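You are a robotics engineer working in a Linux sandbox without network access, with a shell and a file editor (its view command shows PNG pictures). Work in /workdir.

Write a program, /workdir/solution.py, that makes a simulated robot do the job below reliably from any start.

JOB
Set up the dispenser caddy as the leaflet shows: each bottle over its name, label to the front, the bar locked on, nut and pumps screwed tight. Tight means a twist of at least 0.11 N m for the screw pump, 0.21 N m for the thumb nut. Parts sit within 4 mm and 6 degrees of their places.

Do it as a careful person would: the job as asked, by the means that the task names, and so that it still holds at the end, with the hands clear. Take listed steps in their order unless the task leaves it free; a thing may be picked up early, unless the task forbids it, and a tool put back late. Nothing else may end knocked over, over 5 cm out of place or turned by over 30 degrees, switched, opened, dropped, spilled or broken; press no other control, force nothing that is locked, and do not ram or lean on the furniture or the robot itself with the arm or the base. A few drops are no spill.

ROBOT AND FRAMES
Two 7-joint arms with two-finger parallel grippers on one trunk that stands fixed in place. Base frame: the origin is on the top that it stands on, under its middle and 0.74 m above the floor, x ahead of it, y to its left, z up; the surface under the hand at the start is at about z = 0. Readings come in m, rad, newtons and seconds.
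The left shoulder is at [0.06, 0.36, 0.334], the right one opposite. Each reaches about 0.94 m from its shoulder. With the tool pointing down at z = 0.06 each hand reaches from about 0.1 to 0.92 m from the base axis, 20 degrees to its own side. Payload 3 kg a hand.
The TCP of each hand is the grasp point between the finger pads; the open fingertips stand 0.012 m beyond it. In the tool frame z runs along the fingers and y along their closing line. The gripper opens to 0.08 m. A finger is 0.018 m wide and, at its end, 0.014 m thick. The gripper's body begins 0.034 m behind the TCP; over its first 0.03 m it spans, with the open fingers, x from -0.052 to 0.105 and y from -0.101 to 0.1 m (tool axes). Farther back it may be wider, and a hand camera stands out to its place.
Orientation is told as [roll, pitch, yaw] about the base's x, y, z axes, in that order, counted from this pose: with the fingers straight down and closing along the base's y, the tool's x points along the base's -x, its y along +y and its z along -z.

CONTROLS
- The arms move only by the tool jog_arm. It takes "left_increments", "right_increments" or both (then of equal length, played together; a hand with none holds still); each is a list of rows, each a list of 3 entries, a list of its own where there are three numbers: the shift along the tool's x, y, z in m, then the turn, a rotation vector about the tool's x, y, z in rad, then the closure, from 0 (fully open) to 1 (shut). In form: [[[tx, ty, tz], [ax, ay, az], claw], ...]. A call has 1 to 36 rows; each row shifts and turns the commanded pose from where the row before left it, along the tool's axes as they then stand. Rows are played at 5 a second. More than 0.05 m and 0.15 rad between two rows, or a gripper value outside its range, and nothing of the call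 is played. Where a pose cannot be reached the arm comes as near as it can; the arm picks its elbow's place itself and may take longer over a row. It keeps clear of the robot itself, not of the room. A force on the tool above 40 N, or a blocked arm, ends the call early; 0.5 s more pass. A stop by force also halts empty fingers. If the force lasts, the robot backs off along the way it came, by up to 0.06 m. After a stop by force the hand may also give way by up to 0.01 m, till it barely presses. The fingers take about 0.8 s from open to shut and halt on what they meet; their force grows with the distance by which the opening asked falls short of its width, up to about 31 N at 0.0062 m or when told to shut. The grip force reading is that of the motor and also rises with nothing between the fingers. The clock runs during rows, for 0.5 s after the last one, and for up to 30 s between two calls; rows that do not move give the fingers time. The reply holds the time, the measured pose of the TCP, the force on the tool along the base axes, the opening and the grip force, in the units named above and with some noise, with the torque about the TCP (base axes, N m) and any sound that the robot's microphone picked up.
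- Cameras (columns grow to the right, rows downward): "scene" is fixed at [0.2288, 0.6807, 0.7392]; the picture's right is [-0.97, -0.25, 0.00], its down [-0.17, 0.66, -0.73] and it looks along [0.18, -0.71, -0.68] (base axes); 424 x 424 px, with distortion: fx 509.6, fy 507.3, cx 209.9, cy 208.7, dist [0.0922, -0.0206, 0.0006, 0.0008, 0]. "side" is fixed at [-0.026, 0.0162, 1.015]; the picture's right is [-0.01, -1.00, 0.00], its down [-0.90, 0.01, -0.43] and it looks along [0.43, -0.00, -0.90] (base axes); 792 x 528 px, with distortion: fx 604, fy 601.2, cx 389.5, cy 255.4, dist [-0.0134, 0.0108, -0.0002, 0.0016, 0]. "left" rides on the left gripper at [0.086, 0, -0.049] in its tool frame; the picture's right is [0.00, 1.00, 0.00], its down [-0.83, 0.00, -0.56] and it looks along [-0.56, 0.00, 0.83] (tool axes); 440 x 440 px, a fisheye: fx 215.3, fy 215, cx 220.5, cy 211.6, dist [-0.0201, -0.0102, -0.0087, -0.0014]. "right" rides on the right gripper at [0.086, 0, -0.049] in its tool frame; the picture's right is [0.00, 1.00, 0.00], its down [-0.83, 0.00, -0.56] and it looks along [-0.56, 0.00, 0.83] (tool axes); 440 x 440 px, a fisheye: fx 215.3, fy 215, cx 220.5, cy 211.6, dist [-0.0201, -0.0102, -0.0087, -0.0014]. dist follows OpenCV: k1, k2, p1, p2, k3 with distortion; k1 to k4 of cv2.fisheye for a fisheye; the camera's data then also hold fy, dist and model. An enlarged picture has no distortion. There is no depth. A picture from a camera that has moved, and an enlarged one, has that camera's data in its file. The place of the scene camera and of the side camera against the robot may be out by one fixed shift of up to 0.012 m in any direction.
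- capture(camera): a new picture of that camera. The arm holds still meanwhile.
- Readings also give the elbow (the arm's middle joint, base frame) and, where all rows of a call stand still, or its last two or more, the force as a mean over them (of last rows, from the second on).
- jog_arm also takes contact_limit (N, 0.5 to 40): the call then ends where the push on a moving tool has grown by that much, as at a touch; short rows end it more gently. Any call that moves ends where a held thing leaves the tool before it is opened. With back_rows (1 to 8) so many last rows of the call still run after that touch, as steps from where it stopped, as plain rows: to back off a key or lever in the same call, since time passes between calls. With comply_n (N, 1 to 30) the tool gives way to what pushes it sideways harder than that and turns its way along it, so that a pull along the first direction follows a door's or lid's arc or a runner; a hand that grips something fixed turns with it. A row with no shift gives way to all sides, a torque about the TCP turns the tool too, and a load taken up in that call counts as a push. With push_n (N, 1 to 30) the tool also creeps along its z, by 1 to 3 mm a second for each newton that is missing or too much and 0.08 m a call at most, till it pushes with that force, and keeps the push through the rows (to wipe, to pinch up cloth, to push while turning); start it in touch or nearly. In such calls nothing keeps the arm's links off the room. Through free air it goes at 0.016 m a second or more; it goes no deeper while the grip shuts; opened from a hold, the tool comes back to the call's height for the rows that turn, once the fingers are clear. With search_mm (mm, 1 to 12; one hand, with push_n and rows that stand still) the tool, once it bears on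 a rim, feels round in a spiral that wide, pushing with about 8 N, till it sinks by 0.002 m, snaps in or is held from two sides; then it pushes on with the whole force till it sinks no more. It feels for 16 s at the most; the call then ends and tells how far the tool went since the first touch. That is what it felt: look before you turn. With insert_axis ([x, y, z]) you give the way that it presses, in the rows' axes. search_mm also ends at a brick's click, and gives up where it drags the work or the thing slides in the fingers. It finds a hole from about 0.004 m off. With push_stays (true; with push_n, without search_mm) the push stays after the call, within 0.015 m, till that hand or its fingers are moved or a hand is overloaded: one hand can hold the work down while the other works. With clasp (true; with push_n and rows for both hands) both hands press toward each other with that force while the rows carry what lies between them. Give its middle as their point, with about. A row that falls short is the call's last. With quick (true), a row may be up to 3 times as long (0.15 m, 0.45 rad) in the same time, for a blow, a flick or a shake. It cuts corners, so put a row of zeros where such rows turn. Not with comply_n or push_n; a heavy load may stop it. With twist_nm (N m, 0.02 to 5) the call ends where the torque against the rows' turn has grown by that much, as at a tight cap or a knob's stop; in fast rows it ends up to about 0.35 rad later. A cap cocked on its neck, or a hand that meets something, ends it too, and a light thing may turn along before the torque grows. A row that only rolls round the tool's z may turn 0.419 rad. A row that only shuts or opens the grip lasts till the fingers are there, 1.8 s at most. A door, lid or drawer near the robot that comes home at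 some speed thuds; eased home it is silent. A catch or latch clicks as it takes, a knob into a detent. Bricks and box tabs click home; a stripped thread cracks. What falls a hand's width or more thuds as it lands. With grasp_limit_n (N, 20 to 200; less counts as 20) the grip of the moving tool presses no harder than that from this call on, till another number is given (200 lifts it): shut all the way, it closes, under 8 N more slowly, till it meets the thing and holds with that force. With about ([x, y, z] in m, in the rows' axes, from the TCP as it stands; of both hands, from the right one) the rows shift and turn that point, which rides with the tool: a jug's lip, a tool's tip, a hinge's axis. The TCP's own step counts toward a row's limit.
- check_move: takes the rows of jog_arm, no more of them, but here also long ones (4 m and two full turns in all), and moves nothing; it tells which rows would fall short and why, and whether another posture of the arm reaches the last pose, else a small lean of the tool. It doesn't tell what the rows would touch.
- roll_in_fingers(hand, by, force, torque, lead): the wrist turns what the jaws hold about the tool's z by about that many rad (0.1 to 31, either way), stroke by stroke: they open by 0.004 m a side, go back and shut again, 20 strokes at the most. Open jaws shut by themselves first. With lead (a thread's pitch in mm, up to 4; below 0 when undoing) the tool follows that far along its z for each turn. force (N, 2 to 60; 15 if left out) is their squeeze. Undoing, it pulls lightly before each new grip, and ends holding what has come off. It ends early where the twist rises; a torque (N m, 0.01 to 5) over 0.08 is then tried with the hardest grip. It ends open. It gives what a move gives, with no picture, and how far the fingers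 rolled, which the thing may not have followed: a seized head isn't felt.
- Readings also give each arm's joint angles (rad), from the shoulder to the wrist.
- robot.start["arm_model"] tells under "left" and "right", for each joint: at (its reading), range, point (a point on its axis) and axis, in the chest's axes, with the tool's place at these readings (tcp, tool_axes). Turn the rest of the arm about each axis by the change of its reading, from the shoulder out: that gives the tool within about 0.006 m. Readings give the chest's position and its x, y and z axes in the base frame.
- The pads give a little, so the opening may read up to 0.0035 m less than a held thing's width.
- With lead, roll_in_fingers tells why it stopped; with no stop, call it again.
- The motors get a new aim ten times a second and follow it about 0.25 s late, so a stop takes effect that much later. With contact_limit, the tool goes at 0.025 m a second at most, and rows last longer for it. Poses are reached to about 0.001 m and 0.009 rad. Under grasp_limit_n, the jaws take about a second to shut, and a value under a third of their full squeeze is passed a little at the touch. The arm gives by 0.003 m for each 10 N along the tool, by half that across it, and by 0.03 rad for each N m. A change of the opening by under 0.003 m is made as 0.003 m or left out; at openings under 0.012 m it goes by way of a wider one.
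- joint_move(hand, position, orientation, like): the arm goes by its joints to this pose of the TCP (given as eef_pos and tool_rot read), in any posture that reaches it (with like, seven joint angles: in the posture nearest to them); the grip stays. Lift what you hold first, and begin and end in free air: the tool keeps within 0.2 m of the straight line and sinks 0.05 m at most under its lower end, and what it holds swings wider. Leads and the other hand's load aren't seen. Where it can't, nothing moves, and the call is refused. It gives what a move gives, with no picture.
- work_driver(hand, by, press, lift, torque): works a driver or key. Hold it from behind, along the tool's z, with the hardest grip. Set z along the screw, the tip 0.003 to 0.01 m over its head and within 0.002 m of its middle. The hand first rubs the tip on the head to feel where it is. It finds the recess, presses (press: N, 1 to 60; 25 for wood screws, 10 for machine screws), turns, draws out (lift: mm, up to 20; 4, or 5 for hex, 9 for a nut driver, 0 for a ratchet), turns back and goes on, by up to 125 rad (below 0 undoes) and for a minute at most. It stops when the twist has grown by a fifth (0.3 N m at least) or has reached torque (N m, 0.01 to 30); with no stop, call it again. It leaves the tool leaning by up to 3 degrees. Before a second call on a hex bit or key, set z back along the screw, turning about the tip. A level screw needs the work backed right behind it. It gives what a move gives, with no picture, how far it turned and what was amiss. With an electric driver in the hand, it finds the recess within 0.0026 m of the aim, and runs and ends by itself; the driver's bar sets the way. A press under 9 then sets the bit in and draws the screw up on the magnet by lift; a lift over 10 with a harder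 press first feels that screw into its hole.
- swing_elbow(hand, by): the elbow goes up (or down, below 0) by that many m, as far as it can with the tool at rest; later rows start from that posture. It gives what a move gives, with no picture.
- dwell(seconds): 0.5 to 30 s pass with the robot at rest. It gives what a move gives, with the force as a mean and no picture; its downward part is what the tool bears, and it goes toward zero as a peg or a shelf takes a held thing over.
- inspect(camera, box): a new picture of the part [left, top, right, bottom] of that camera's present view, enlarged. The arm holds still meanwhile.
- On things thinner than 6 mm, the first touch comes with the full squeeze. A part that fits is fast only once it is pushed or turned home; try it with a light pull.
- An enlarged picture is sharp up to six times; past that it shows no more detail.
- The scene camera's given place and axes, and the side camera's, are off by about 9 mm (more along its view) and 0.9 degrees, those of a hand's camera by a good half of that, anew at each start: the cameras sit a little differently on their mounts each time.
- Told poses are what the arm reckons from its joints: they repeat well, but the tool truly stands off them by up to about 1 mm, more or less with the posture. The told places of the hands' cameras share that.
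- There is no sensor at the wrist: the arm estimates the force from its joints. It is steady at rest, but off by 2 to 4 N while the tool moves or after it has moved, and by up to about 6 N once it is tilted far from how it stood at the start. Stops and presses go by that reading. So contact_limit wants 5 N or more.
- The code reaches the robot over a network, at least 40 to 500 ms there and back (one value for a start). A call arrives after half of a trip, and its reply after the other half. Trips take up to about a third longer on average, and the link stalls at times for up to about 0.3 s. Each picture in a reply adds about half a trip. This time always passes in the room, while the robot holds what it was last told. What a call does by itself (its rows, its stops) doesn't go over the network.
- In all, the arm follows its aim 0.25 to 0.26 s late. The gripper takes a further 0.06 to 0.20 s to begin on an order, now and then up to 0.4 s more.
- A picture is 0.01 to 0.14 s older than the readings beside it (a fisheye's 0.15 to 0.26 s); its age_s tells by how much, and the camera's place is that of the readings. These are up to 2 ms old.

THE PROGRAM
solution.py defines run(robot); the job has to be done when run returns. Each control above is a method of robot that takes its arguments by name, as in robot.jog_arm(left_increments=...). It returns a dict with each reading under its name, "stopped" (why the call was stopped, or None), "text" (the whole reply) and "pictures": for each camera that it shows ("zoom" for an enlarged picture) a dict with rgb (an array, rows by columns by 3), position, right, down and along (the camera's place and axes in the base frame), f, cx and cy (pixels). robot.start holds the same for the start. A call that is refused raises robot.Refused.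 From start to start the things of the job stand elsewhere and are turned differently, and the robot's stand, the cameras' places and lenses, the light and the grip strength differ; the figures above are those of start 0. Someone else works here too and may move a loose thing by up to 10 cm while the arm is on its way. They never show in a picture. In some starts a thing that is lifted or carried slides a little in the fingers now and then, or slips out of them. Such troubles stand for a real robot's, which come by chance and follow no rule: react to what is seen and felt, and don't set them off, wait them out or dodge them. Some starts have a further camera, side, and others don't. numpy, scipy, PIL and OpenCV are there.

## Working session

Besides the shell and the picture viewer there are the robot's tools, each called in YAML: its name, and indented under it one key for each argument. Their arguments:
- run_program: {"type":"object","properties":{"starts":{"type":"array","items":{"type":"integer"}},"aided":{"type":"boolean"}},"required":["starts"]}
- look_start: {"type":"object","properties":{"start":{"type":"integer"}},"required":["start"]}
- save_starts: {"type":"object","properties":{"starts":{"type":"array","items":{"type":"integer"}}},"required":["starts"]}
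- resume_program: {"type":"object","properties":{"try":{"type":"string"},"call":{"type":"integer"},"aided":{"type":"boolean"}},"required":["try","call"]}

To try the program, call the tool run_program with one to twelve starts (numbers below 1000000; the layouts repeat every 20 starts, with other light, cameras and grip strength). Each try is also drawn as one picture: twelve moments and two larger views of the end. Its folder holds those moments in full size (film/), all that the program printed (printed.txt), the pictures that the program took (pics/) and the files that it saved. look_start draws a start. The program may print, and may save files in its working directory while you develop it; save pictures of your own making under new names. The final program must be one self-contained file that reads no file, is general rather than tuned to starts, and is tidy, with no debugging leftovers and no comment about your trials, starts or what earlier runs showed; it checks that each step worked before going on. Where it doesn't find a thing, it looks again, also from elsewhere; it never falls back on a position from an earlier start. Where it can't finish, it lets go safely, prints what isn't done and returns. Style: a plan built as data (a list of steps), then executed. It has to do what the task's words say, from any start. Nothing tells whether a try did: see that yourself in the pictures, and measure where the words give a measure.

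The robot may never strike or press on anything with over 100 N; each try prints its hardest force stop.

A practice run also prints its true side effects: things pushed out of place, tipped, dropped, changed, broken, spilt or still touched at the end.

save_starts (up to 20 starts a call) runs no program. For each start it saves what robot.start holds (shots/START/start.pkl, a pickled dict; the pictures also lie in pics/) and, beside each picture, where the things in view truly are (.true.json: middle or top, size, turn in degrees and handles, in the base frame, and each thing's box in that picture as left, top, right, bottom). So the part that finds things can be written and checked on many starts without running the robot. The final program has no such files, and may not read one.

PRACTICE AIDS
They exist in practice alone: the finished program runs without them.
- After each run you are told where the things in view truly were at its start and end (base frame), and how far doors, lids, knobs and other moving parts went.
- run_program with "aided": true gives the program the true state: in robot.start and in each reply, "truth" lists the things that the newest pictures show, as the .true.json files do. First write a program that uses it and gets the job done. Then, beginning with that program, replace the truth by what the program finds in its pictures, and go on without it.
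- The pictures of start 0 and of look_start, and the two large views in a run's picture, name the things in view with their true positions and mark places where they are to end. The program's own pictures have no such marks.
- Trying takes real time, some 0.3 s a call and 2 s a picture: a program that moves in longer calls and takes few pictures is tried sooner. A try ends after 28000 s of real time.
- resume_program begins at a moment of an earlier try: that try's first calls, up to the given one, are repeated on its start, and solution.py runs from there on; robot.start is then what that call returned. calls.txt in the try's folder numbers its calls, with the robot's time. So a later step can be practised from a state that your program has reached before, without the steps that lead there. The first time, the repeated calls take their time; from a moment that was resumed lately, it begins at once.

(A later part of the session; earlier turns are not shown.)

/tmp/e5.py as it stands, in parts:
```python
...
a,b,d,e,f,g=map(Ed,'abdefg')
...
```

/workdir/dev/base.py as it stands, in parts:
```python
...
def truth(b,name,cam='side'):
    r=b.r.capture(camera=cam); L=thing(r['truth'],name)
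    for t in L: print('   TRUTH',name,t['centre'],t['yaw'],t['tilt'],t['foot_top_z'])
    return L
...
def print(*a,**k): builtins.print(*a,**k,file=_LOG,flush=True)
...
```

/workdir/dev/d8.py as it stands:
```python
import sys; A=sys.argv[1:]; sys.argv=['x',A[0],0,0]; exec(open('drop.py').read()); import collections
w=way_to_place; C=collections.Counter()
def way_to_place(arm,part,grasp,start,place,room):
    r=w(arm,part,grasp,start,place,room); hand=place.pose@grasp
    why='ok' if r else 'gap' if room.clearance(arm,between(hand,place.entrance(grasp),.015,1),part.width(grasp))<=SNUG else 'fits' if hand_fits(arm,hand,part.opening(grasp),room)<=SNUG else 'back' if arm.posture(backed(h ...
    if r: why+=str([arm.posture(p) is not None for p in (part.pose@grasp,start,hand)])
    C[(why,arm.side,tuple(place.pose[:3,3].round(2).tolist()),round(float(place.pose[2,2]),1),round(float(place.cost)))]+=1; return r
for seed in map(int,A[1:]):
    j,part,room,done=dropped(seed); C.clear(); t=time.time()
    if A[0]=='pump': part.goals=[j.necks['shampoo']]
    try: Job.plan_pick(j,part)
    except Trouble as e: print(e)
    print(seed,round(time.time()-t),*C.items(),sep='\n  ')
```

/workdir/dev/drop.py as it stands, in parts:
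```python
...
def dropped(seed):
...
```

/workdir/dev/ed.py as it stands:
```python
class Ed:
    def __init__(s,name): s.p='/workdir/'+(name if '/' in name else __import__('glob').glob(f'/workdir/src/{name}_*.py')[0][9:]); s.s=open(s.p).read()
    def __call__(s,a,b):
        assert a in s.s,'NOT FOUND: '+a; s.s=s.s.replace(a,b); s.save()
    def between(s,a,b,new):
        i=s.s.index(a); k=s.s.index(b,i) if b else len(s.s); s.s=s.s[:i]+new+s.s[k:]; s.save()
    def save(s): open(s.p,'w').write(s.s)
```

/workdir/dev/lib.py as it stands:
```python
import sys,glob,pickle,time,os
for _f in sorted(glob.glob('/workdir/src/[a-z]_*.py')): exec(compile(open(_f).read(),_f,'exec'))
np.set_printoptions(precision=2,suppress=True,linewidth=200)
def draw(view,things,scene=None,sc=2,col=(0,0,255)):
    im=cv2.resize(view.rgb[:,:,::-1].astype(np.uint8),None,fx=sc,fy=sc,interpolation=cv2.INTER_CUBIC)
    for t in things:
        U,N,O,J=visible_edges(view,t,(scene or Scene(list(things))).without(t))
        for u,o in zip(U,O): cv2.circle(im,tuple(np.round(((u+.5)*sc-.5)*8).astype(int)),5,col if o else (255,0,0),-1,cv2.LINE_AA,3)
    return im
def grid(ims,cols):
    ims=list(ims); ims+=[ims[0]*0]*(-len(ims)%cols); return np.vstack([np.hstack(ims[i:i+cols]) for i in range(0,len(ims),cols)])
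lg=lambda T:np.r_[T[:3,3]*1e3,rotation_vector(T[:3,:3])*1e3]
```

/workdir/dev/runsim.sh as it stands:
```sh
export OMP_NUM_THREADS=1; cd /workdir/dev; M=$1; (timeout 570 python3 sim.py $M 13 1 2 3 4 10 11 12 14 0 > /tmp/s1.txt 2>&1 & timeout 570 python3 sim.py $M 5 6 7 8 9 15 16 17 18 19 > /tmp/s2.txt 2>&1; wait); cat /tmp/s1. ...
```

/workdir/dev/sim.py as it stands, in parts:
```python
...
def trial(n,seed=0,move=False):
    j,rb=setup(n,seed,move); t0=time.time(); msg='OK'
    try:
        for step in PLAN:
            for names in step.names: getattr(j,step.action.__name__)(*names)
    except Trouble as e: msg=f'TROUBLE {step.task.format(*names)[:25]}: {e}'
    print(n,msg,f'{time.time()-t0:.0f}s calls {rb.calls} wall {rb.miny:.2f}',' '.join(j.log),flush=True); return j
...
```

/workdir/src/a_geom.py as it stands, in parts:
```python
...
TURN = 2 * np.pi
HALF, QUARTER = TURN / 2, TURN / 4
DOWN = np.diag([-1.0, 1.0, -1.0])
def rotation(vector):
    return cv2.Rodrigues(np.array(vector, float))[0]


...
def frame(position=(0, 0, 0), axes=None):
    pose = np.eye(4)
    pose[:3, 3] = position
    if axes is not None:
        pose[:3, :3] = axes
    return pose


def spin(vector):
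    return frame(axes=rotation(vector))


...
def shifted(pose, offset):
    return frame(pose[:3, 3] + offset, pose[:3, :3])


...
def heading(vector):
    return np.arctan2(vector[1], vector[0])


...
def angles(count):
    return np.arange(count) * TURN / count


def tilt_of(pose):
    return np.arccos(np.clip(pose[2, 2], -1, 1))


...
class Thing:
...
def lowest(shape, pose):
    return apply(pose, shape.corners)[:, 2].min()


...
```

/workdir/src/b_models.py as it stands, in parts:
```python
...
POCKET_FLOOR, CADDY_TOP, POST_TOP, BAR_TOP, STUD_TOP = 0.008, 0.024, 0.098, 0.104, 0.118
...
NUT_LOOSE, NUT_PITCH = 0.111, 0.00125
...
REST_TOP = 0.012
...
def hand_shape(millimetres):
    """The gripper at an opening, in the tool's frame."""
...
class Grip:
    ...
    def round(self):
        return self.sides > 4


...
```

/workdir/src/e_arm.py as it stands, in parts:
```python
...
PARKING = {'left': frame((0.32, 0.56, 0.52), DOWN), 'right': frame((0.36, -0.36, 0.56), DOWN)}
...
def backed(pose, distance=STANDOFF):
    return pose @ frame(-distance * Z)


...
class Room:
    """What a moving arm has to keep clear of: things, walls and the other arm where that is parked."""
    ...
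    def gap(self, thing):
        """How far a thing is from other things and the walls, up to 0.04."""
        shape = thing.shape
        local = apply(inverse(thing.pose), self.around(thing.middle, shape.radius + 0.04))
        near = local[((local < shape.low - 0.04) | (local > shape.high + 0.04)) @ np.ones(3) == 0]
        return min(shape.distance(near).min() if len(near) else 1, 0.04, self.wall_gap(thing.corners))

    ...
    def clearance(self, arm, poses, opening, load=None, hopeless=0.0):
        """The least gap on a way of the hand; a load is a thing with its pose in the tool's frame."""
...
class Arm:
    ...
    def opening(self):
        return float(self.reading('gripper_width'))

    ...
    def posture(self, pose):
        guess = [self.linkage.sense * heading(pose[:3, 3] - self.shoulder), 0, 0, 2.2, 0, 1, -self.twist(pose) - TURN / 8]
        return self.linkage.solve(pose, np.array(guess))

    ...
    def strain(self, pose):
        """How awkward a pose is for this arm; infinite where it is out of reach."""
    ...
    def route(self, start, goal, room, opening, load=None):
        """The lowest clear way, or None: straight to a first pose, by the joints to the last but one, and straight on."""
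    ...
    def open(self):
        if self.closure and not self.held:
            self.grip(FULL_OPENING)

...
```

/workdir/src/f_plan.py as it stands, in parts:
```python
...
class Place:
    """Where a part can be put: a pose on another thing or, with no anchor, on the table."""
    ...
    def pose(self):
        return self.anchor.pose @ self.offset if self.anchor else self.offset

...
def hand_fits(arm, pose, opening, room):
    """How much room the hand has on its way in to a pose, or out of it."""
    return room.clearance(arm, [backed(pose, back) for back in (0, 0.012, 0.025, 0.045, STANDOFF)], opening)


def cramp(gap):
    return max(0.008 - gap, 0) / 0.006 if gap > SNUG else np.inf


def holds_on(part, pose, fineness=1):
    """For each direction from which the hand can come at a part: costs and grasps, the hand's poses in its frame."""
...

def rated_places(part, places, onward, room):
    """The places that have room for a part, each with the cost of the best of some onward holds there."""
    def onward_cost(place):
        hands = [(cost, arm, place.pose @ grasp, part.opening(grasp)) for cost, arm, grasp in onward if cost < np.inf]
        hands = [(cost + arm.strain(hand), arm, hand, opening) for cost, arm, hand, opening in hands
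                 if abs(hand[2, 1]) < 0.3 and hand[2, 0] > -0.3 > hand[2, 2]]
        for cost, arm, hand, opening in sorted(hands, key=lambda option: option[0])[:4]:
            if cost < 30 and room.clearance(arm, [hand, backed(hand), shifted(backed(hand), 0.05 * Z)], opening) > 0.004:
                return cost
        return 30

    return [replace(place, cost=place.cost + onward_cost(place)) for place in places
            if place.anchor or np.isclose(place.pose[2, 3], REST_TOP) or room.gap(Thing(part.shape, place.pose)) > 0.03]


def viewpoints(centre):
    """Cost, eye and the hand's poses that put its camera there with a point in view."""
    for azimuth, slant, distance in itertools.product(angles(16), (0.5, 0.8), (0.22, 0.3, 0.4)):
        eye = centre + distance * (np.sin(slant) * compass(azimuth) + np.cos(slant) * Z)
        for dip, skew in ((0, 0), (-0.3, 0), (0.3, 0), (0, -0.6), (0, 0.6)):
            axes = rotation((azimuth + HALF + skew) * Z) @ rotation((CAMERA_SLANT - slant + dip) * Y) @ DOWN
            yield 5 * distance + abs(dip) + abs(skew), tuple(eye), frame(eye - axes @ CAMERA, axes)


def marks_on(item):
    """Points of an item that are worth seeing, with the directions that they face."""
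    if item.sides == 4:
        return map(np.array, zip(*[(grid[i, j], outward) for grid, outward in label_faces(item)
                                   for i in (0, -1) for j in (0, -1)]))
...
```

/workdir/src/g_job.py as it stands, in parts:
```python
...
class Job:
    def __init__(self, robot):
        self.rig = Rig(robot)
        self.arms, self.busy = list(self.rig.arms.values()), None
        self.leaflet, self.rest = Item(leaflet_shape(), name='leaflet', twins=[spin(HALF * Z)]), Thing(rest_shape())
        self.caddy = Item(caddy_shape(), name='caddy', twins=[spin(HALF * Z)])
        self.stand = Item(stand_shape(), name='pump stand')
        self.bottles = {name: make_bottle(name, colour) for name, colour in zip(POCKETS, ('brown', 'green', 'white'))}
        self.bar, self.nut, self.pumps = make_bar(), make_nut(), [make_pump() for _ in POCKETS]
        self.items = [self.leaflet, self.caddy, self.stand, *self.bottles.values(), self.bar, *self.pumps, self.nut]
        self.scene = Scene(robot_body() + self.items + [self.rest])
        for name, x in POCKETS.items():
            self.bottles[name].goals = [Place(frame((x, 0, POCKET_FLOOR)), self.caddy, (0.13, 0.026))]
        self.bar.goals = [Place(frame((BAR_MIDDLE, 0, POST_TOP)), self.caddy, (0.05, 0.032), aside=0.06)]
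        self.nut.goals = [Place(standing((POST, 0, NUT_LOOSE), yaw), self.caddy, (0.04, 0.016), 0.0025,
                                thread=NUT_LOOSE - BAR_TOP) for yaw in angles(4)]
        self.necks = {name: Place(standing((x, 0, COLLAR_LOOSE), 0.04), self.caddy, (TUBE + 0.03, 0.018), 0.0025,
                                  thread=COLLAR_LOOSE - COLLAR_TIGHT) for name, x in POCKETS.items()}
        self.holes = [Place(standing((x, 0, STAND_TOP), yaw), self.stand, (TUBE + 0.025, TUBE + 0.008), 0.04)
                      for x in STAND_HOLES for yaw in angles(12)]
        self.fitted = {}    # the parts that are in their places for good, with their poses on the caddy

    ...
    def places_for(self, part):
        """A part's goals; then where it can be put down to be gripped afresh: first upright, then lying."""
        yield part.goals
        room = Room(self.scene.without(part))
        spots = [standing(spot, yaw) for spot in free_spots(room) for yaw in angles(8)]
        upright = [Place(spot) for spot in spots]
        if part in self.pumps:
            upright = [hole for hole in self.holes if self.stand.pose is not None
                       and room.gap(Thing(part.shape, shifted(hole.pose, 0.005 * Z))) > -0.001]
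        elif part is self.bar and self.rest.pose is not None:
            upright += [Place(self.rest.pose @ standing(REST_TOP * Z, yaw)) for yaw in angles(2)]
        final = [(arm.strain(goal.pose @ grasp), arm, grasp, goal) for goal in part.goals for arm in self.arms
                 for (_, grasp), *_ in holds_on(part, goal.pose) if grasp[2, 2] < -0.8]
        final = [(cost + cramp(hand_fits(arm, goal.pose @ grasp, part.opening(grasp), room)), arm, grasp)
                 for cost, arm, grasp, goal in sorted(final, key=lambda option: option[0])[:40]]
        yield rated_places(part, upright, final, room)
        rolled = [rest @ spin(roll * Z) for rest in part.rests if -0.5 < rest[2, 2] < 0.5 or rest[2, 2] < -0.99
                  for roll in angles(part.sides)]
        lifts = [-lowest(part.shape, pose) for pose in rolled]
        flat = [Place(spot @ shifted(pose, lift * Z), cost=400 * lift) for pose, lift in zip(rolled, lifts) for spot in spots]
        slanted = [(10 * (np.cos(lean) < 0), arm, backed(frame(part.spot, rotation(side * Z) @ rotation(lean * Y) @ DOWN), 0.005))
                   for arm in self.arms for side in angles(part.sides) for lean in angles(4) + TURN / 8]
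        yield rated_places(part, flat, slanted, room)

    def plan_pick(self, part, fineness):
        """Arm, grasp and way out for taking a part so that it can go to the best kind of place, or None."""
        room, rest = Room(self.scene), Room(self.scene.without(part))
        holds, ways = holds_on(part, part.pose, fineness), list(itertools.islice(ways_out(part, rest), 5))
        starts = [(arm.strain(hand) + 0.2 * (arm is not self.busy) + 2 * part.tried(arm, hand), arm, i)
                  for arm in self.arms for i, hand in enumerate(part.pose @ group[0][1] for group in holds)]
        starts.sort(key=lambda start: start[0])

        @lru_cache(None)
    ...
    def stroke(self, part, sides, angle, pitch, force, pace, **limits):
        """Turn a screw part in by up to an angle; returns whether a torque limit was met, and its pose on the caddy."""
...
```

View /workdir/dev/v/a.png

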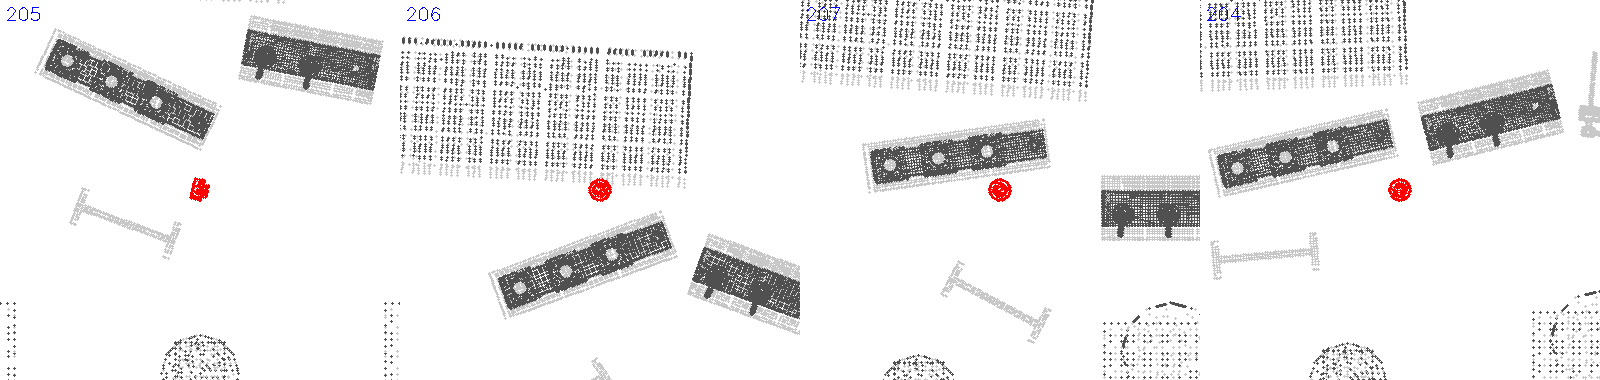

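```bash
cd /workdir/dev && export OMP_NUM_THREADS=1; cat > d10.py <<'EOF'
import sys; B=sys.argv[1:]; sys.argv=['x',B[0]]; exec(open('d8.py').read())
import cProfile,pstats
j,part,room,done=dropped(int(B[1])); part.pose=j.truth[part]=frame((.56,-.46,0),rotation((heading(np.array([-1,1,0]))+QUARTER)*Z))@part.rests[2]; print(part.pose[:3,2])
pr=cProfile.Profile(); pr.enable(); r=Job.plan_pick(j,part,1); pr.disable(); print(*C.items(),sep='\n'); pstats.Stats(pr).sort_stats('cumtime').print_stats(14)
H=holds_on(part,part.pose)
for grp in H:
    for c,g in grp[2:3]:
        h=part.pose@g; a=j.arms[1]
        if abs(h[2,1])<.1: print(g[:3,2],h[:3,2],round(a.strain(h),2),round(hand_fits(a,h,part.opening(g),Room(j.scene))*1e3,1),a.posture(h) is not None,a.route(PARKING['right'],backed(h),Room(j.scene),.041) is not None)
EOF
python3 d10.py nut 205 | cut -c1-150 | grep -v "^$"
```

```text
[-0.71  0.71  0.  ]
(('back', 'right', (0.36, 0.0, 0.11), 1.0, 0), 4)
(('ok[True, True, True]', 'right', (0.56, -0.46, 0.01), 0.0, 1), 1)
         15396045 function calls (15395971 primitive calls) in 16.107 seconds
   Ordered by: cumulative time
   List reduced from 275 to 14 due to restriction <14>
   ncalls  tottime  percall  cumtime  percall filename:lineno(function)
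        1    0.001    0.001   16.117   16.117 /workdir/src/g_job.py:224(plan_pick)
        4    0.012    0.003   11.998    2.999 /workdir/src/g_job.py:200(places_for)
        2    0.026    0.013   11.403    5.702 /workdir/src/f_plan.py:152(rated_places)
     1776    0.686    0.000   11.050    0.006 /workdir/src/f_plan.py:154(onward_cost)
    38716    0.129    0.000    5.669    0.000 /workdir/src/e_arm.py:177(strain)
     5359    0.038    0.000    5.499    0.001 /workdir/src/e_arm.py:61(clearance)
        8    0.000    0.000    3.898    0.487 /workdir/src/g_job.py:266(<genexpr>)
     75/9    0.007    0.000    3.770    0.419 /workdir/src/f_plan.py:66(cheapest_first)
     8739    0.392    0.000    3.258    0.000 /workdir/src/e_arm.py:50(arm_gap)
    38821    0.298    0.000    3.120    0.000 /workdir/src/e_arm.py:153(twist)
    17926    0.045    0.000    2.838    0.000 /workdir/src/g_job.py:248(destinations)
   168583    0.056    0.000    2.800    0.000 /workdir/src/b_models.py:144(opening)
   168655    0.065    0.000    2.746    0.000 /workdir/src/b_models.py:141(width)
[-0.   -0.71 -0.71] [ 0.5  -0.5  -0.71] 1.42 -113.3 False False
[-0.   -0.87 -0.5 ] [ 0.35 -0.35 -0.87] 0.73 3.1 False True
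[-0.   -0.97 -0.26] [ 0.18 -0.18 -0.97] 0.33 5.7 True True
[-0. -1. -0.] [ 0.  0. -1.] 0.21 5.7 True True
[-0.   -0.97  0.26] [-0.18  0.18 -0.97] 0.37 5.7 True True
[-0.   -0.87  0.5 ] [-0.35  0.35 -0.87] 0.81 5.7 True True
[-0.   -0.71  0.71] [-0.5   0.5  -0.71] 1.52 -5.7 True False
[-0.   -0.71  0.71] [-0.5   0.5  -0.71] 1.52 -113.3 True False
[-0.   -0.87  0.5 ] [-0.35  0.35 -0.87] 0.81 3.1 True True
[-0.   -0.97  0.26] [-0.18  0.18 -0.97] 0.37 5.7 True True
[-0. -1.  0.] [-0.  0. -1.] 0.21 5.7 True True
[-0.   -0.97 -0.26] [ 0.18 -0.18 -0.97] 0.33 5.7 True True
[-0.   -0.87 -0.5 ] [ 0.35 -0.35 -0.87] 0.73 5.7 True True
[-0.   -0.71 -0.71] [ 0.5  -0.5  -0.71] 1.42 5.7 True True
```

```bash
cd /workdir/dev && sed -n '/def places_for/,/def plan_pick/p' ../src/g_job.py && cat > /tmp/e1.py <<'EOF'
from ed import Ed
f=Ed('f')
f.between("def rated_places(","def viewpoints(",'''def rated_places(part, places, onward, room):
    """The places that have room for a part, each with the cost of the best of some onward holds there."""
    grasps = np.reshape([grasp for _, _, grasp in onward], (-1, 4, 4))

    def onward_cost(place):
        hands = place.pose @ grasps
        level = np.flatnonzero((np.abs(hands[:, 2, 1]) < 0.3) & (hands[:, 2, 2] < -0.55))
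        for cost, i in sorted((onward[i][0] + onward[i][1].strain(hands[i]), i) for i in level)[:6]:
            poses = [hands[i], backed(hands[i]), shifted(backed(hands[i]), 0.05 * Z)]
            if cost < 30 and room.clearance(onward[i][1], poses, part.opening(grasps[i])) > 0.004:
                return cost
        return 30

    return [replace(place, cost=place.cost + onward_cost(place)) for place in places
            if place.anchor or np.isclose(place.pose[2, 3], REST_TOP) or room.gap(Thing(part.shape, place.pose)) > 0.03]


def final_holds(part, arms, room, leans):
    """Cost, arm and grasp of the best ways of holding a part at its goals, with a lean in some range."""
    options = [(arm.strain(goal.pose @ grasp), arm, grasp, goal.pose @ grasp) for goal in part.goals for arm in arms
               for grasp in (group[:3][-1][1] for group in holds_on(part, goal.pose)) if leans[0] < HALF - tilt_of(grasp) < leans[1]]
    options = ((cost + cramp(hand_fits(arm, hand, part.opening(grasp), room)), arm, grasp)
               for cost, arm, grasp, hand in sorted(options, key=lambda option: option[0])
               if cost < np.inf and arm.posture(backed(hand)) is not None)
    return list(itertools.islice((option for option in options if option[0] < np.inf), 60))


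''')
g=Ed('g')
g.between("        final = [(arm.strain(goal.pose @ grasp)","    def plan_pick(",'''        yield rated_places(part, upright, final_holds(part, self.arms, room, (-1, 0.6)), room)
        rolled = [rest @ spin(roll * Z) for rest in part.rests if rest[2, 2] < 0.5
                  for roll in angles(part.sides if rest[2, 2] > -0.9 else 1)]
        lifts = [-lowest(part.shape, pose) for pose in rolled]
        flat = [Place(spot @ shifted(pose, lift * Z), cost=400 * lift) for pose, lift in zip(rolled, lifts) for spot in spots]
        slanted = [backed(frame(part.spot, rotation(side * Z) @ rotation(lean * Y) @ DOWN), 0.005)
                   for side in angles(part.sides) for lean in angles(4) + TURN / 8]
        onward = [(2.5 if grasp[2, 2] < 0 else 10, arm, grasp) for arm in self.arms for grasp in slanted
                  if grasp[2, 2] > 0 or part in self.pumps or lowest(hand_shape(40), grasp) > 0.002]
        yield rated_places(part, flat, final_holds(part, self.arms, room, (0.6, 1.1)) + onward, room)

''')
g("thread=NUT_LOOSE - BAR_TOP) for yaw in angles(4)]","thread=NUT_LOOSE - BAR_TOP) for yaw in angles(12)]")
EOF
PYTHONPATH=. python3 /tmp/e1.py
export OMP_NUM_THREADS=1; (timeout 560 python3 drop.py nut 200 40 > /tmp/s1.txt 2>&1 & timeout 560 python3 drop.py nut 220 20 > /tmp/s2.txt 2>&1; wait); cat /tmp/s1.txt /tmp/s2.txt | cut -c1-190
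```

```text
    def places_for(self, part):
        """A part's goals; then where it can be put down to be gripped afresh: first upright, then lying."""
        yield part.goals
        room = Room(self.scene.without(part))
        spots = [standing(spot, yaw) for spot in free_spots(room) for yaw in angles(8)]
        upright = [Place(spot) for spot in spots]
        if part in self.pumps:
            upright = [hole for hole in self.holes if self.stand.pose is not None
                       and room.gap(Thing(part.shape, shifted(hole.pose, 0.005 * Z))) > -0.001]
        elif part is self.bar and self.rest.pose is not None:
            upright += [Place(self.rest.pose @ standing(REST_TOP * Z, yaw)) for yaw in angles(2)]
        final = [(arm.strain(goal.pose @ grasp), arm, grasp, goal) for goal in part.goals for arm in self.arms
                 for (_, grasp), *_ in holds_on(part, goal.pose) if grasp[2, 2] < -0.8]
        final = [(cost + cramp(hand_fits(arm, goal.pose @ grasp, part.opening(grasp), room)), arm, grasp)
                 for cost, arm, grasp, goal in sorted(final, key=lambda option: option[0])[:40]]
        yield rated_places(part, upright, final, room)
        rolled = [rest @ spin(roll * Z) for rest in part.rests if -0.5 < rest[2, 2] < 0.5 or rest[2, 2] < -0.99
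                  for roll in angles(part.sides)]
        lifts = [-lowest(part.shape, pose) for pose in rolled]
        flat = [Place(spot @ shifted(pose, lift * Z), cost=400 * lift) for pose, lift in zip(rolled, lifts) for spot in spots]
        slanted = [(10 * (np.cos(lean) < 0), arm, backed(frame(part.spot, rotation(side * Z) @ rotation(lean * Y) @ DOWN), 0.005))
                   for arm in self.arms for side in angles(part.sides) for lean in angles(4) + TURN / 8]
        yield rated_places(part, flat, slanted, room)

    def plan_pick(self, part, fineness):
200 OK 3s nut:r45>cadd45
201 OK 26s FINE DRAW16(2s) nut:l30>cadd60
202 OK 2s nut:r45>cadd45
203 OK 2s nut:r45>cadd45
204 OK 60s nut:l15>TABLE15 nut:l45>TABLE30 nut:l0>TABLE0 nut:l30>cadd60
205 OK 16s nut:r30>TABLE30 nut:r45>cadd45
206 FAIL {'there is no way to take the nut and put '} [ 0.48 -0.03  0.01] z[0. 0. 1.] gap 1 62s FINE FINE
207 FAIL {'there is no way to take the nut and put '} [ 0.29 -0.12  0.01] z[ 0.  0. -1.] gap 8 68s FINE FINE
208 FAIL {'there is no way to take the nut and put '} [ 0.43 -0.07  0.01] z[ 0.55 -0.83  0.  ] gap 12 48s FINE FINE
209 OK 24s FINE DRAW12(3s) nut:r30>cadd60
210 FAIL {'there is no way to take the nut and put '} [ 0.32 -0.01  0.01] z[-0.72 -0.69  0.  ] gap 16 57s FINE FINE
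211 OK 25s FINE DRAW4(3s) nut:l30>cadd60
212 OK 28s nut:l30(19s)>TABLE45 nut:l45>cadd45
213 OK 23s nut:r30>TABLE45 nut:r30>cadd60
214 OK 3s nut:r15>cadd15
215 OK 23s FINE DRAW8(3s) nut:r30>cadd60
216 OK 4s nut:l15>cadd15
217 OK 25s FINE [1.8] nut:r20(15s)>cadd20
218 OK 20s nut:l0>TABLE0 nut:l45>cadd45
220 OK 3s nut:r30>cadd60
221 OK 3s nut:r45>cadd45
222 OK 3s nut:l15>cadd15
223 OK 3s nut:r0>cadd0
224 OK 3s nut:r0>cadd0
225 OK 5s nut:l0>cadd0
226 OK 2s nut:r45>cadd45
227 FAIL {'there is no way to take the nut and put '} [ 0.41 -0.13  0.01] z[0. 0. 1.] gap 7 62s FINE FINE
228 OK 63s nut:l15(16s)>TABLE15 nut:l45(16s)>TABLE30 nut:l15>TABLE15 nut:l45>cadd45
229 OK 2s nut:l15>cadd15
230 OK 19s nut:l30>TABLE30 nut:l45>cadd45
231 OK 25s FINE nut:l31/slide>cadd60
232 OK 36s nut:r45>TABLE30 nut:r15>TABLE15 nut:l45>cadd45
233 FAIL {'there is no way to take the nut and put '} [ 0.46 -0.01  0.01] z[0. 0. 1.] gap 14 67s FINE FINE
234 OK 4s nut:l0>cadd0
235 OK 34s nut:r45>TABLE30 nut:r0>TABLE0 nut:r45>cadd45
236 OK 5s nut:l15>cadd15
237 OK 72s nut:l15(23s)>TABLE15 nut:l45(16s)>TABLE30 nut:l15>TABLE15 nut:l45>cadd45
238 OK 30s FINE DRAW8(6s) nut:l45>cadd45
239 OK 30s FINE nut:l14>TABLE14 nut:l45>cadd45
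```

```bash
cd /workdir/dev && export OMP_NUM_THREADS=1; (timeout 575 python3 drop.py pump 300 20 > /tmp/s1.txt 2>&1 & timeout 575 python3 drop.py pump 330 20 > /tmp/s2.txt 2>&1; wait); cat /tmp/s1.txt /tmp/s2.txt | cut -c1-210
```

```text
300 FAIL {'there is no way to take the pump and put'} [ 0.38 -0.33  0.01] z[ 0.19 -0.98  0.  ] gap 4 69s pump:r0>cadd0 pump:r45>pump45 pump:r0>cadd0 FINE FINE
301 OK 30s pump:r15>cadd15 pump:r0>cadd0 [2.0] pump:r30/LEN>TABLE44 pump:r30>pump60 pump:r0>cadd0
302 OK 24s pump:r15>cadd15 pump:r0>cadd0 pump:r0/TUBE>TABLE14 pump:r45>cadd45
303 OK 28s pump:r15>cadd15 pump:r0>cadd0 pump:r0>TABLE14 [2.0] pump:r45>cadd45
304 OK 30s pump:r15>cadd15 pump:r15>cadd15 [1.8] pump:r0/LEN>TABLE14 pump:r30>pump60 pump:r15>cadd15
305 OK 16s pump:r0>cadd0 pump:r0>cadd0 pump:r30>pump60 pump:r0>cadd0
306 OK 40s pump:r15>cadd15 pump:r15>cadd15 FINE pump:l31/TUBE>TABLE38 pump:l45>pump45 pump:r15>cadd15
307 OK 23s pump:r45>cadd45 pump:r45>cadd45 pump:r30>TABLE33 pump:r45>cadd45
308 OK 15s pump:r0>cadd0 pump:r0>cadd0 pump:r30>pump60 pump:r0>cadd0
309 OK 27s pump:r15>cadd15 pump:r15>cadd15 pump:r30>TABLE33 pump:r30>pump60 pump:r15>cadd15
310 OK 70s pump:r15>cadd15 pump:r0>cadd0 FINE DRAW12(2s) pump:l0>TABLE14 pump:l45>pump45 pump:l0>cadd0
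311 OK 11s pump:r15>cadd15 pump:r15>cadd15 pump:r30>pump60 pump:r15>cadd15
312 OK 22s pump:r0>cadd0 pump:r0>cadd0 pump:r15>TABLE20 pump:l45>cadd45
313 OK 14s pump:r0>cadd0 pump:r0>cadd0 pump:r30>pump60 pump:r0>cadd0
314 OK 12s pump:r15>cadd15 pump:r15>cadd15 pump:r30>pump60 pump:r0>cadd0
315 OK 24s pump:r15>cadd15 pump:r0>cadd0 pump:r15/TUBE>TABLE20 pump:r45>cadd45
316 OK 13s pump:r15>cadd15 pump:r15>cadd15 pump:r30>pump60 pump:r0>cadd0
317 OK 29s pump:r15>cadd15 pump:r0>cadd0 [1.6] pump:l0/LEN>TABLE14 pump:l45>pump45 pump:r0>cadd0
318 OK 15s pump:r0>cadd0 pump:r0>cadd0 pump:r30>pump60 pump:r0>cadd0
319 OK 26s pump:r15>cadd15 pump:r15>cadd15 pump:r0/TUBE>TABLE14 pump:r45>pump45 pump:r15>cadd15
330 OK 35s pump:r15>cadd15 pump:r0>cadd0 pump:r0/TUBE>TABLE14 pump:r30>pump60 pump:l15>cadd15
331 OK 13s pump:r15>cadd15 pump:r15>cadd15 pump:r30>pump60 pump:r15>cadd15
332 OK 26s pump:r0>cadd0 pump:r0>cadd0 pump:l0/TUBE>TABLE14 pump:l45>cadd45
333 OK 15s pump:r0>cadd0 pump:r0>cadd0 pump:r30>pump60 pump:r0>cadd0
334 OK 12s pump:r15>cadd15 pump:r15>cadd15 pump:r30>pump60 pump:r0>cadd0
335 OK 23s pump:r15>cadd15 pump:r0>cadd0 pump:r30/TUBE>TABLE33 pump:r45>cadd45
336 OK 12s pump:r15>cadd15 pump:r15>cadd15 pump:r30>pump60 pump:r0>cadd0
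337 OK 29s pump:r15>cadd15 pump:r0>cadd0 [1.9] pump:l15/LEN>TABLE1 pump:l45>pump45 pump:r0>cadd0
338 OK 29s pump:r0>cadd0 pump:r0>cadd0 [1.8] pump:l0/LEN>TABLE14 pump:l45>pump45 pump:r0>cadd0
339 OK 11s pump:r15>cadd15 pump:r15>cadd15 pump:r30>pump60 pump:r15>cadd15
340 FAIL {'there is no way to take the pump and put'} [ 0.47 -0.4   0.01] z[-0.75 -0.66  0.  ] gap 36 65s pump:r0>cadd0 pump:r30>pump60 pump:r0>cadd0 FINE FINE
341 OK 62s pump:r15>cadd15 pump:r0>cadd0 FINE pump:r31(18s)/TUBE>TABLE30 pump:r15>TABLE15 pump:r45>pump45 pump:r0>cadd0
342 OK 14s pump:r15>cadd15 pump:r0>cadd0 pump:r30>pump60 pump:r0>cadd0
343 OK 23s pump:r15>cadd15 pump:r0>cadd0 pump:r30/TUBE>TABLE33 pump:r45>cadd45
344 OK 82s pump:r15>cadd15 pump:r15>cadd15 pump:l15/TUBE>TABLE20 pump:l0>TABLE0 pump:l0>TABLE0 pump:l30>TABLE30 pump:r45>cadd45
345 OK 13s pump:r0>cadd0 pump:r0>cadd0 pump:r45>cadd45
346 FAIL {'there is no way to take the pump and put'} [ 0.26 -0.38  0.01] z[-0.37 -0.93  0.  ] gap 4 64s pump:r15>cadd15 pump:r15>cadd15 FINE FINE
```

```bash
cd /workdir/dev
SG=1 ./runsim.sh | cut -c1-260
```

```text
13 OK 25s calls 410 wall 0.14 sham:l30>cadd30 cond:r30>cadd30 body:r15>cadd15 bar:r15>cadd15 nut:r15>cadd15rrrrrrrrrrrrrrr pump:r0>cadd0rrrrr pump:r0>cadd0rrrrr pump:r0>cadd0rrrrr
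1 OK 54s calls 472 wall 0.10 sham:l45>TABLE45 sham:l15>cadd15 cond:l45>cadd45 body:l0>cadd0 [1.5] bar:l0>cadd0 nut:l0>cadd0lllllllllllllll pump:l15>cadd15lllll pump:l0>cadd0lllll pump:r30/TUBE>TABLE16 pump:r45>pump45 pump:r0>cadd0rrrrr
2 OK 55s calls 477 wall 0.09 sham:l45>cadd45 cond:l45(20s)>TABLE45 cond:l0>cadd0 body:r15>cadd15 bar:r0>cadd0 nut:l0>cadd0lllllllllllllll pump:r15>cadd15rllll pump:r0>cadd0rrrrr pump:r30>pump60 pump:r0>cadd0rrrrr
3 OK 38s calls 460 wall 0.12 sham:l30>TABLE30 sham:l15>cadd15 cond:r15>cadd15 body:l15>cadd15 bar:l15>cadd15 nut:l15>cadd15lllllllllllllll pump:l15>cadd15lllll pump:l0>cadd0lllll pump:r30>pump60 pump:r0>cadd0rrrrr
4 OK 52s calls 473 wall 0.09 sham:l45>TABLE45 sham:l15>cadd15 cond:r15>cadd15 body:l15>cadd15 bar:r15>cadd15 nut:r15>cadd15rrrrrrrrrrrrrrr pump:r15>cadd15rrrrr pump:r15>cadd15rllll [2.0] pump:r30/LEN>TABLE44 pump:r45>cadd45rrrrr
10 TROUBLE lay the bar over the neck: the bar does not stay in its place 22s calls 237 wall 0.08 sham:l15>cadd15 cond:r30>cadd30 body:l15>cadd15 bar:l30>TABLE30 bar:r15>TABLE15 bar:r15>TABLE15 bar:l30>TABLE30 bar:l30>TABLE30 bar:r15>TABLE15 bar:r15>TABLE15
11 OK 34s calls 467 wall 0.10 sham:l30>cadd30 cond:l45>TABLE45 cond:l0>cadd0 body:l30>cadd30 [1.5] bar:r0>cadd0 nut:l15>cadd15lllllllllllllll pump:r15>cadd15rllll pump:r15>cadd15rllll pump:r45>pump45 pump:r15>cadd15rrrrr
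12 OK 28s calls 426 wall 0.15 sham:l15>cadd15 [1.7] cond:l30>cadd30 body:l15>cadd15 bar:r0>cadd0 nut:l15>cadd15lllllllllllllll pump:r15>cadd15rrrrr pump:r0>cadd0rrrrr pump:r0>cadd0rrrrr
14 OK 40s calls 440 wall 0.10 sham:l0>cadd0 cond:l30>cadd30 body:l0>cadd0 bar:l0>cadd0 nut:l15>cadd15lllllllllllllll pump:r15>cadd15rllll pump:r15>cadd15rrrrr [1.5] pump:r15/LEN>TABLE1 [1.6] pump:r45>cadd45rrrrr
0 OK 51s calls 488 wall 0.07 sham:l0>cadd0 cond:r30>cadd30 body:l0>cadd0 [1.5] bar:l0>cadd0 nut:l15>cadd15lllllllllllllll pump:r0>cadd0rllll pump:r30>pump60 pump:r0>cadd0rllll pump:r33/slide/TUBE>TABLE22 pump:r45>cadd45rrrrr
5 OK 30s calls 421 wall 0.10 sham:l0>cadd0 cond:l30>cadd30 body:l0>cadd0 bar:l15>cadd15 nut:l0>cadd0lllllllllllllll pump:l0>cadd0lllll pump:l0>cadd0lllll pump:r45>cadd45rllll
6 OK 46s calls 466 wall 0.06 sham:r30>cadd30 cond:l30>cadd30 body:l0>cadd0 bar:l0>cadd0 nut:l15>cadd15lllllllllllllll pump:r15>cadd15rllll pump:r15>cadd15rrrrr pump:r15>TABLE20 pump:r45>pump45 pump:r15>cadd15rrrrr
7 OK 40s calls 461 wall 0.13 sham:l45>cadd45 cond:r15>cadd15 body:r0>cadd0 bar:l15>cadd15 nut:r45>cadd45rrrrrrrrrrrrrrr pump:r45>cadd45rllll pump:r45>cadd45rrrrr pump:r30/TUBE>TABLE33 pump:r30>cadd60rrrrr
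8 OK 32s calls 440 wall 0.07 sham:l15>cadd15 cond:l15>cadd15 body:l0>cadd0 bar:l0>cadd0 nut:r30>cadd30rrrrrrrrrrrrrrr pump:r0>cadd0rrrrr pump:r0>cadd0rrrrr pump:r45>pump45 pump:r0>cadd0rrrrr
9 OK 24s calls 419 wall 0.12 sham:l30>cadd30 cond:r15>cadd15 body:r15>cadd15 bar:r15>cadd15 nut:l15>cadd15lllllllllllllll pump:r15>cadd15rrrrr pump:r15>cadd15rrrrr pump:r15>cadd15rrrrr
15 OK 29s calls 432 wall 0.06 sham:l30>cadd30 cond:r15>cadd15 body:r0>cadd0 bar:r0>cadd0 [1.9] nut:r15>cadd15rrrrrrrrrrrrrrr pump:r15>cadd15rllll pump:r0>cadd0rllll pump:r45>cadd45rrrrr
16 TROUBLE lay the bar over the neck: the bar does not stay in its place 23s calls 243 wall 0.20 sham:l45>cadd45 cond:l30>cadd30 body:l0>cadd0 bar:l15>TABLE15 bar:r15>TABLE15 bar:r15>TABLE15 bar:l15>TABLE15 bar:r15>TABLE15 bar:r15>TABLE15 bar:l15>TABLE15
17 OK 32s calls 447 wall 0.05 sham:l45>TABLE45 sham:l0>cadd0 cond:l45>cadd45 body:l15>cadd15 bar:l15>cadd15 nut:l15>cadd15lllllllllllllll pump:r15>cadd15rllll pump:l0>cadd0lllll pump:r45>cadd45rllll
18 OK 25s calls 423 wall 0.06 sham:l0>cadd0 cond:r15>cadd15 body:l0>cadd0 bar:l0>cadd0 nut:r15>cadd15rrrrrrrrrrrrrrr pump:r0>cadd0rrrrr pump:r0>cadd0rrrrr pump:r0>cadd0rrrrr
19 OK 47s calls 430 wall 0.09 sham:l30>cadd30 cond:r15>cadd15 body:l0>cadd0 bar:l0>cadd0 FINE nut:l15>cadd15lllllllllllllll pump:r15>cadd15rllll pump:r15>cadd15rrrrr pump:r45>cadd45rrrrr
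```

```bash
cd /workdir/dev && sed -i 's/group\[:3\]\[-1\]\[1\] for group/group[:4][-1][1] for group/' ../src/f_plan.py && export OMP_NUM_THREADS=1; SG=1 python3 sim.py 10 8 | cut -c1-250 & SG=1 python3 sim.py 16 12 | cut -c1-250; wait
```

```text
10 OK 39s calls 500 wall 0.01 sham:l15>cadd15 cond:r30>cadd30 body:l15>cadd15 bar:r0>TABLE0 bar:r0>cadd0 nut:l30>cadd30rrrrrrrrrrrrrrr pump:r15>cadd15rrrrr pump:r0>cadd0lllll pump:r45>pump45 pump:r0>cadd0lllll
8 OK 30s calls 440 wall 0.07 sham:l15>cadd15 cond:l15>cadd15 body:l0>cadd0 bar:l0>cadd0 nut:r30>cadd30rrrrrrrrrrrrrrr pump:r0>cadd0rrrrr pump:r0>cadd0rrrrr pump:r45>pump45 pump:r0>cadd0rrrrr
16 TROUBLE screw a pump tight on the: the pump does not stay in its place 134s calls 481 wall 0.12 sham:l45>cadd45 cond:l30>cadd30 body:l0>cadd0 [1.5] bar:l0>TABLE0 bar:l0>cadd0 nut:l15>cadd15lllllllllllllll pump:r15>cadd15rrrrr pump:r15>cadd15rrrrr 
12 OK 27s calls 426 wall 0.15 sham:l15>cadd15 [1.7] cond:l30>cadd30 body:l15>cadd15 bar:r0>cadd0 nut:l15>cadd15lllllllllllllll pump:r15>cadd15rrrrr pump:r0>cadd0rrrrr pump:r0>cadd0rrrrr
```

```bash
cd /workdir/dev && export OMP_NUM_THREADS=1; cat > d11.py <<'EOF'
import sys; A=sys.argv[1:]; sys.argv=['x','pump']; exec(open('d8.py').read())
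sd=J.set_down
def s2(j,arm,place):
    if arm.held.name=='pump': print('   put',arm.side,place.pose[:3,3],'z',place.pose[:3,2],'x',place.pose[:3,0],'cost',round(place.cost,2),'strain',round(arm.strain(place.pose@arm.grasp),2),dict(C)); 
    C.clear(); return sd(j,arm,place)
J.set_down=s2
trial(int(A[0]))
EOF
SG=1 timeout 300 python3 d11.py 16 | cut -c1-420
```

```text
Traceback (most recent call last):
  File "/workdir/dev/d11.py", line 7, in <module>
    trial(int(A[0]))
          ~~~^^^^^^
ValueError: invalid literal for int() with base 10: 'pump'
```

```bash
cd /workdir/dev && export OMP_NUM_THREADS=1; sed -i 's/A=sys.argv\[1:\]/B=sys.argv[1:]/; s/int(A\[0\])/int(B[0])/' d11.py; SG=1 timeout 300 python3 d11.py 16 | cut -c1-420
```

```text
   put right [ 0.39 -0.05  0.11] z [0. 0. 1.] x [-0.18  0.98  0.  ] cost 0.0 strain 0.31 {('ok[True, True, True]', 'right', (0.39, -0.05, 0.11), 1.0, 0): 2}
   put right [0.38 0.02 0.11] z [0. 0. 1.] x [-0.18  0.98  0.  ] cost 0.0 strain 0.33 {('ok[True, True, True]', 'right', (0.38, 0.02, 0.11), 1.0, 0): 2}
   put right [0.36 0.39 0.01] z [0.71 0.71 0.  ] x [ 0.28 -0.28  0.92] cost 2.85 strain 2.57 {('ok[True, True, True]', 'right', (0.36, 0.39, 0.01), 0.0, 3): 2, ('fits', 'right', (0.36, 0.39, 0.01), 0.0, 3): 1, ('gap', 'right', (0.36, 0.39, 0.01), 0.0, 3): 1}
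   put left [0.46 0.48 0.01] z [-0.71 -0.71  0.  ] x [-0.28  0.28  0.92] cost 2.86 strain 0.29 {('ok[True, True, True]', 'left', (0.46, 0.48, 0.01), 0.0, 3): 2}
   put left [0.46 0.48 0.01] z [ 0. -1.  0.] x [-0.39  0.    0.92] cost 2.84 strain 0.17 {('ok[True, True, True]', 'left', (0.46, 0.48, 0.01), 0.0, 3): 2}
   put left [0.46 0.48 0.01] z [ 0. -1.  0.] x [-0.39  0.    0.92] cost 2.84 strain 0.17 {('ok[True, True, True]', 'left', (0.46, 0.48, 0.01), 0.0, 3): 2}
   put left [0.46 0.48 0.01] z [-0.71 -0.71  0.  ] x [-0.28  0.28  0.92] cost 2.86 strain 0.17 {('ok[True, True, True]', 'left', (0.46, 0.48, 0.01), 0.0, 3): 2}
   put left [0.46 0.48 0.01] z [-0.71 -0.71  0.  ] x [-0.28  0.28  0.92] cost 2.86 strain 0.17 {('ok[True, True, True]', 'left', (0.46, 0.48, 0.01), 0.0, 3): 2}
   put left [0.46 0.48 0.01] z [0. 1. 0.] x [ 0.39 -0.    0.92] cost 2.88 strain 0.72 {('ok[True, True, True]', 'left', (0.46, 0.48, 0.01), 0.0, 3): 2}
16 TROUBLE screw a pump tight on the: the pump does not stay in its place 130s calls 481 wall 0.12 sham:l45>cadd45 cond:l30>cadd30 body:l0>cadd0 [1.5] bar:l0>TABLE0 bar:l0>cadd0 nut:l15>cadd15lllllllllllllll pump:r15>cadd15rrrrr pump:r15>cadd15rrrrr pump:r30/TUBE>TABLE16 pump:l15>TABLE15 pump:l0>TABLE0 pump:l0>TABLE0 pump:l0>TABLE0 pump:l0>TABLE0 pump:l30>TABLE30
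```

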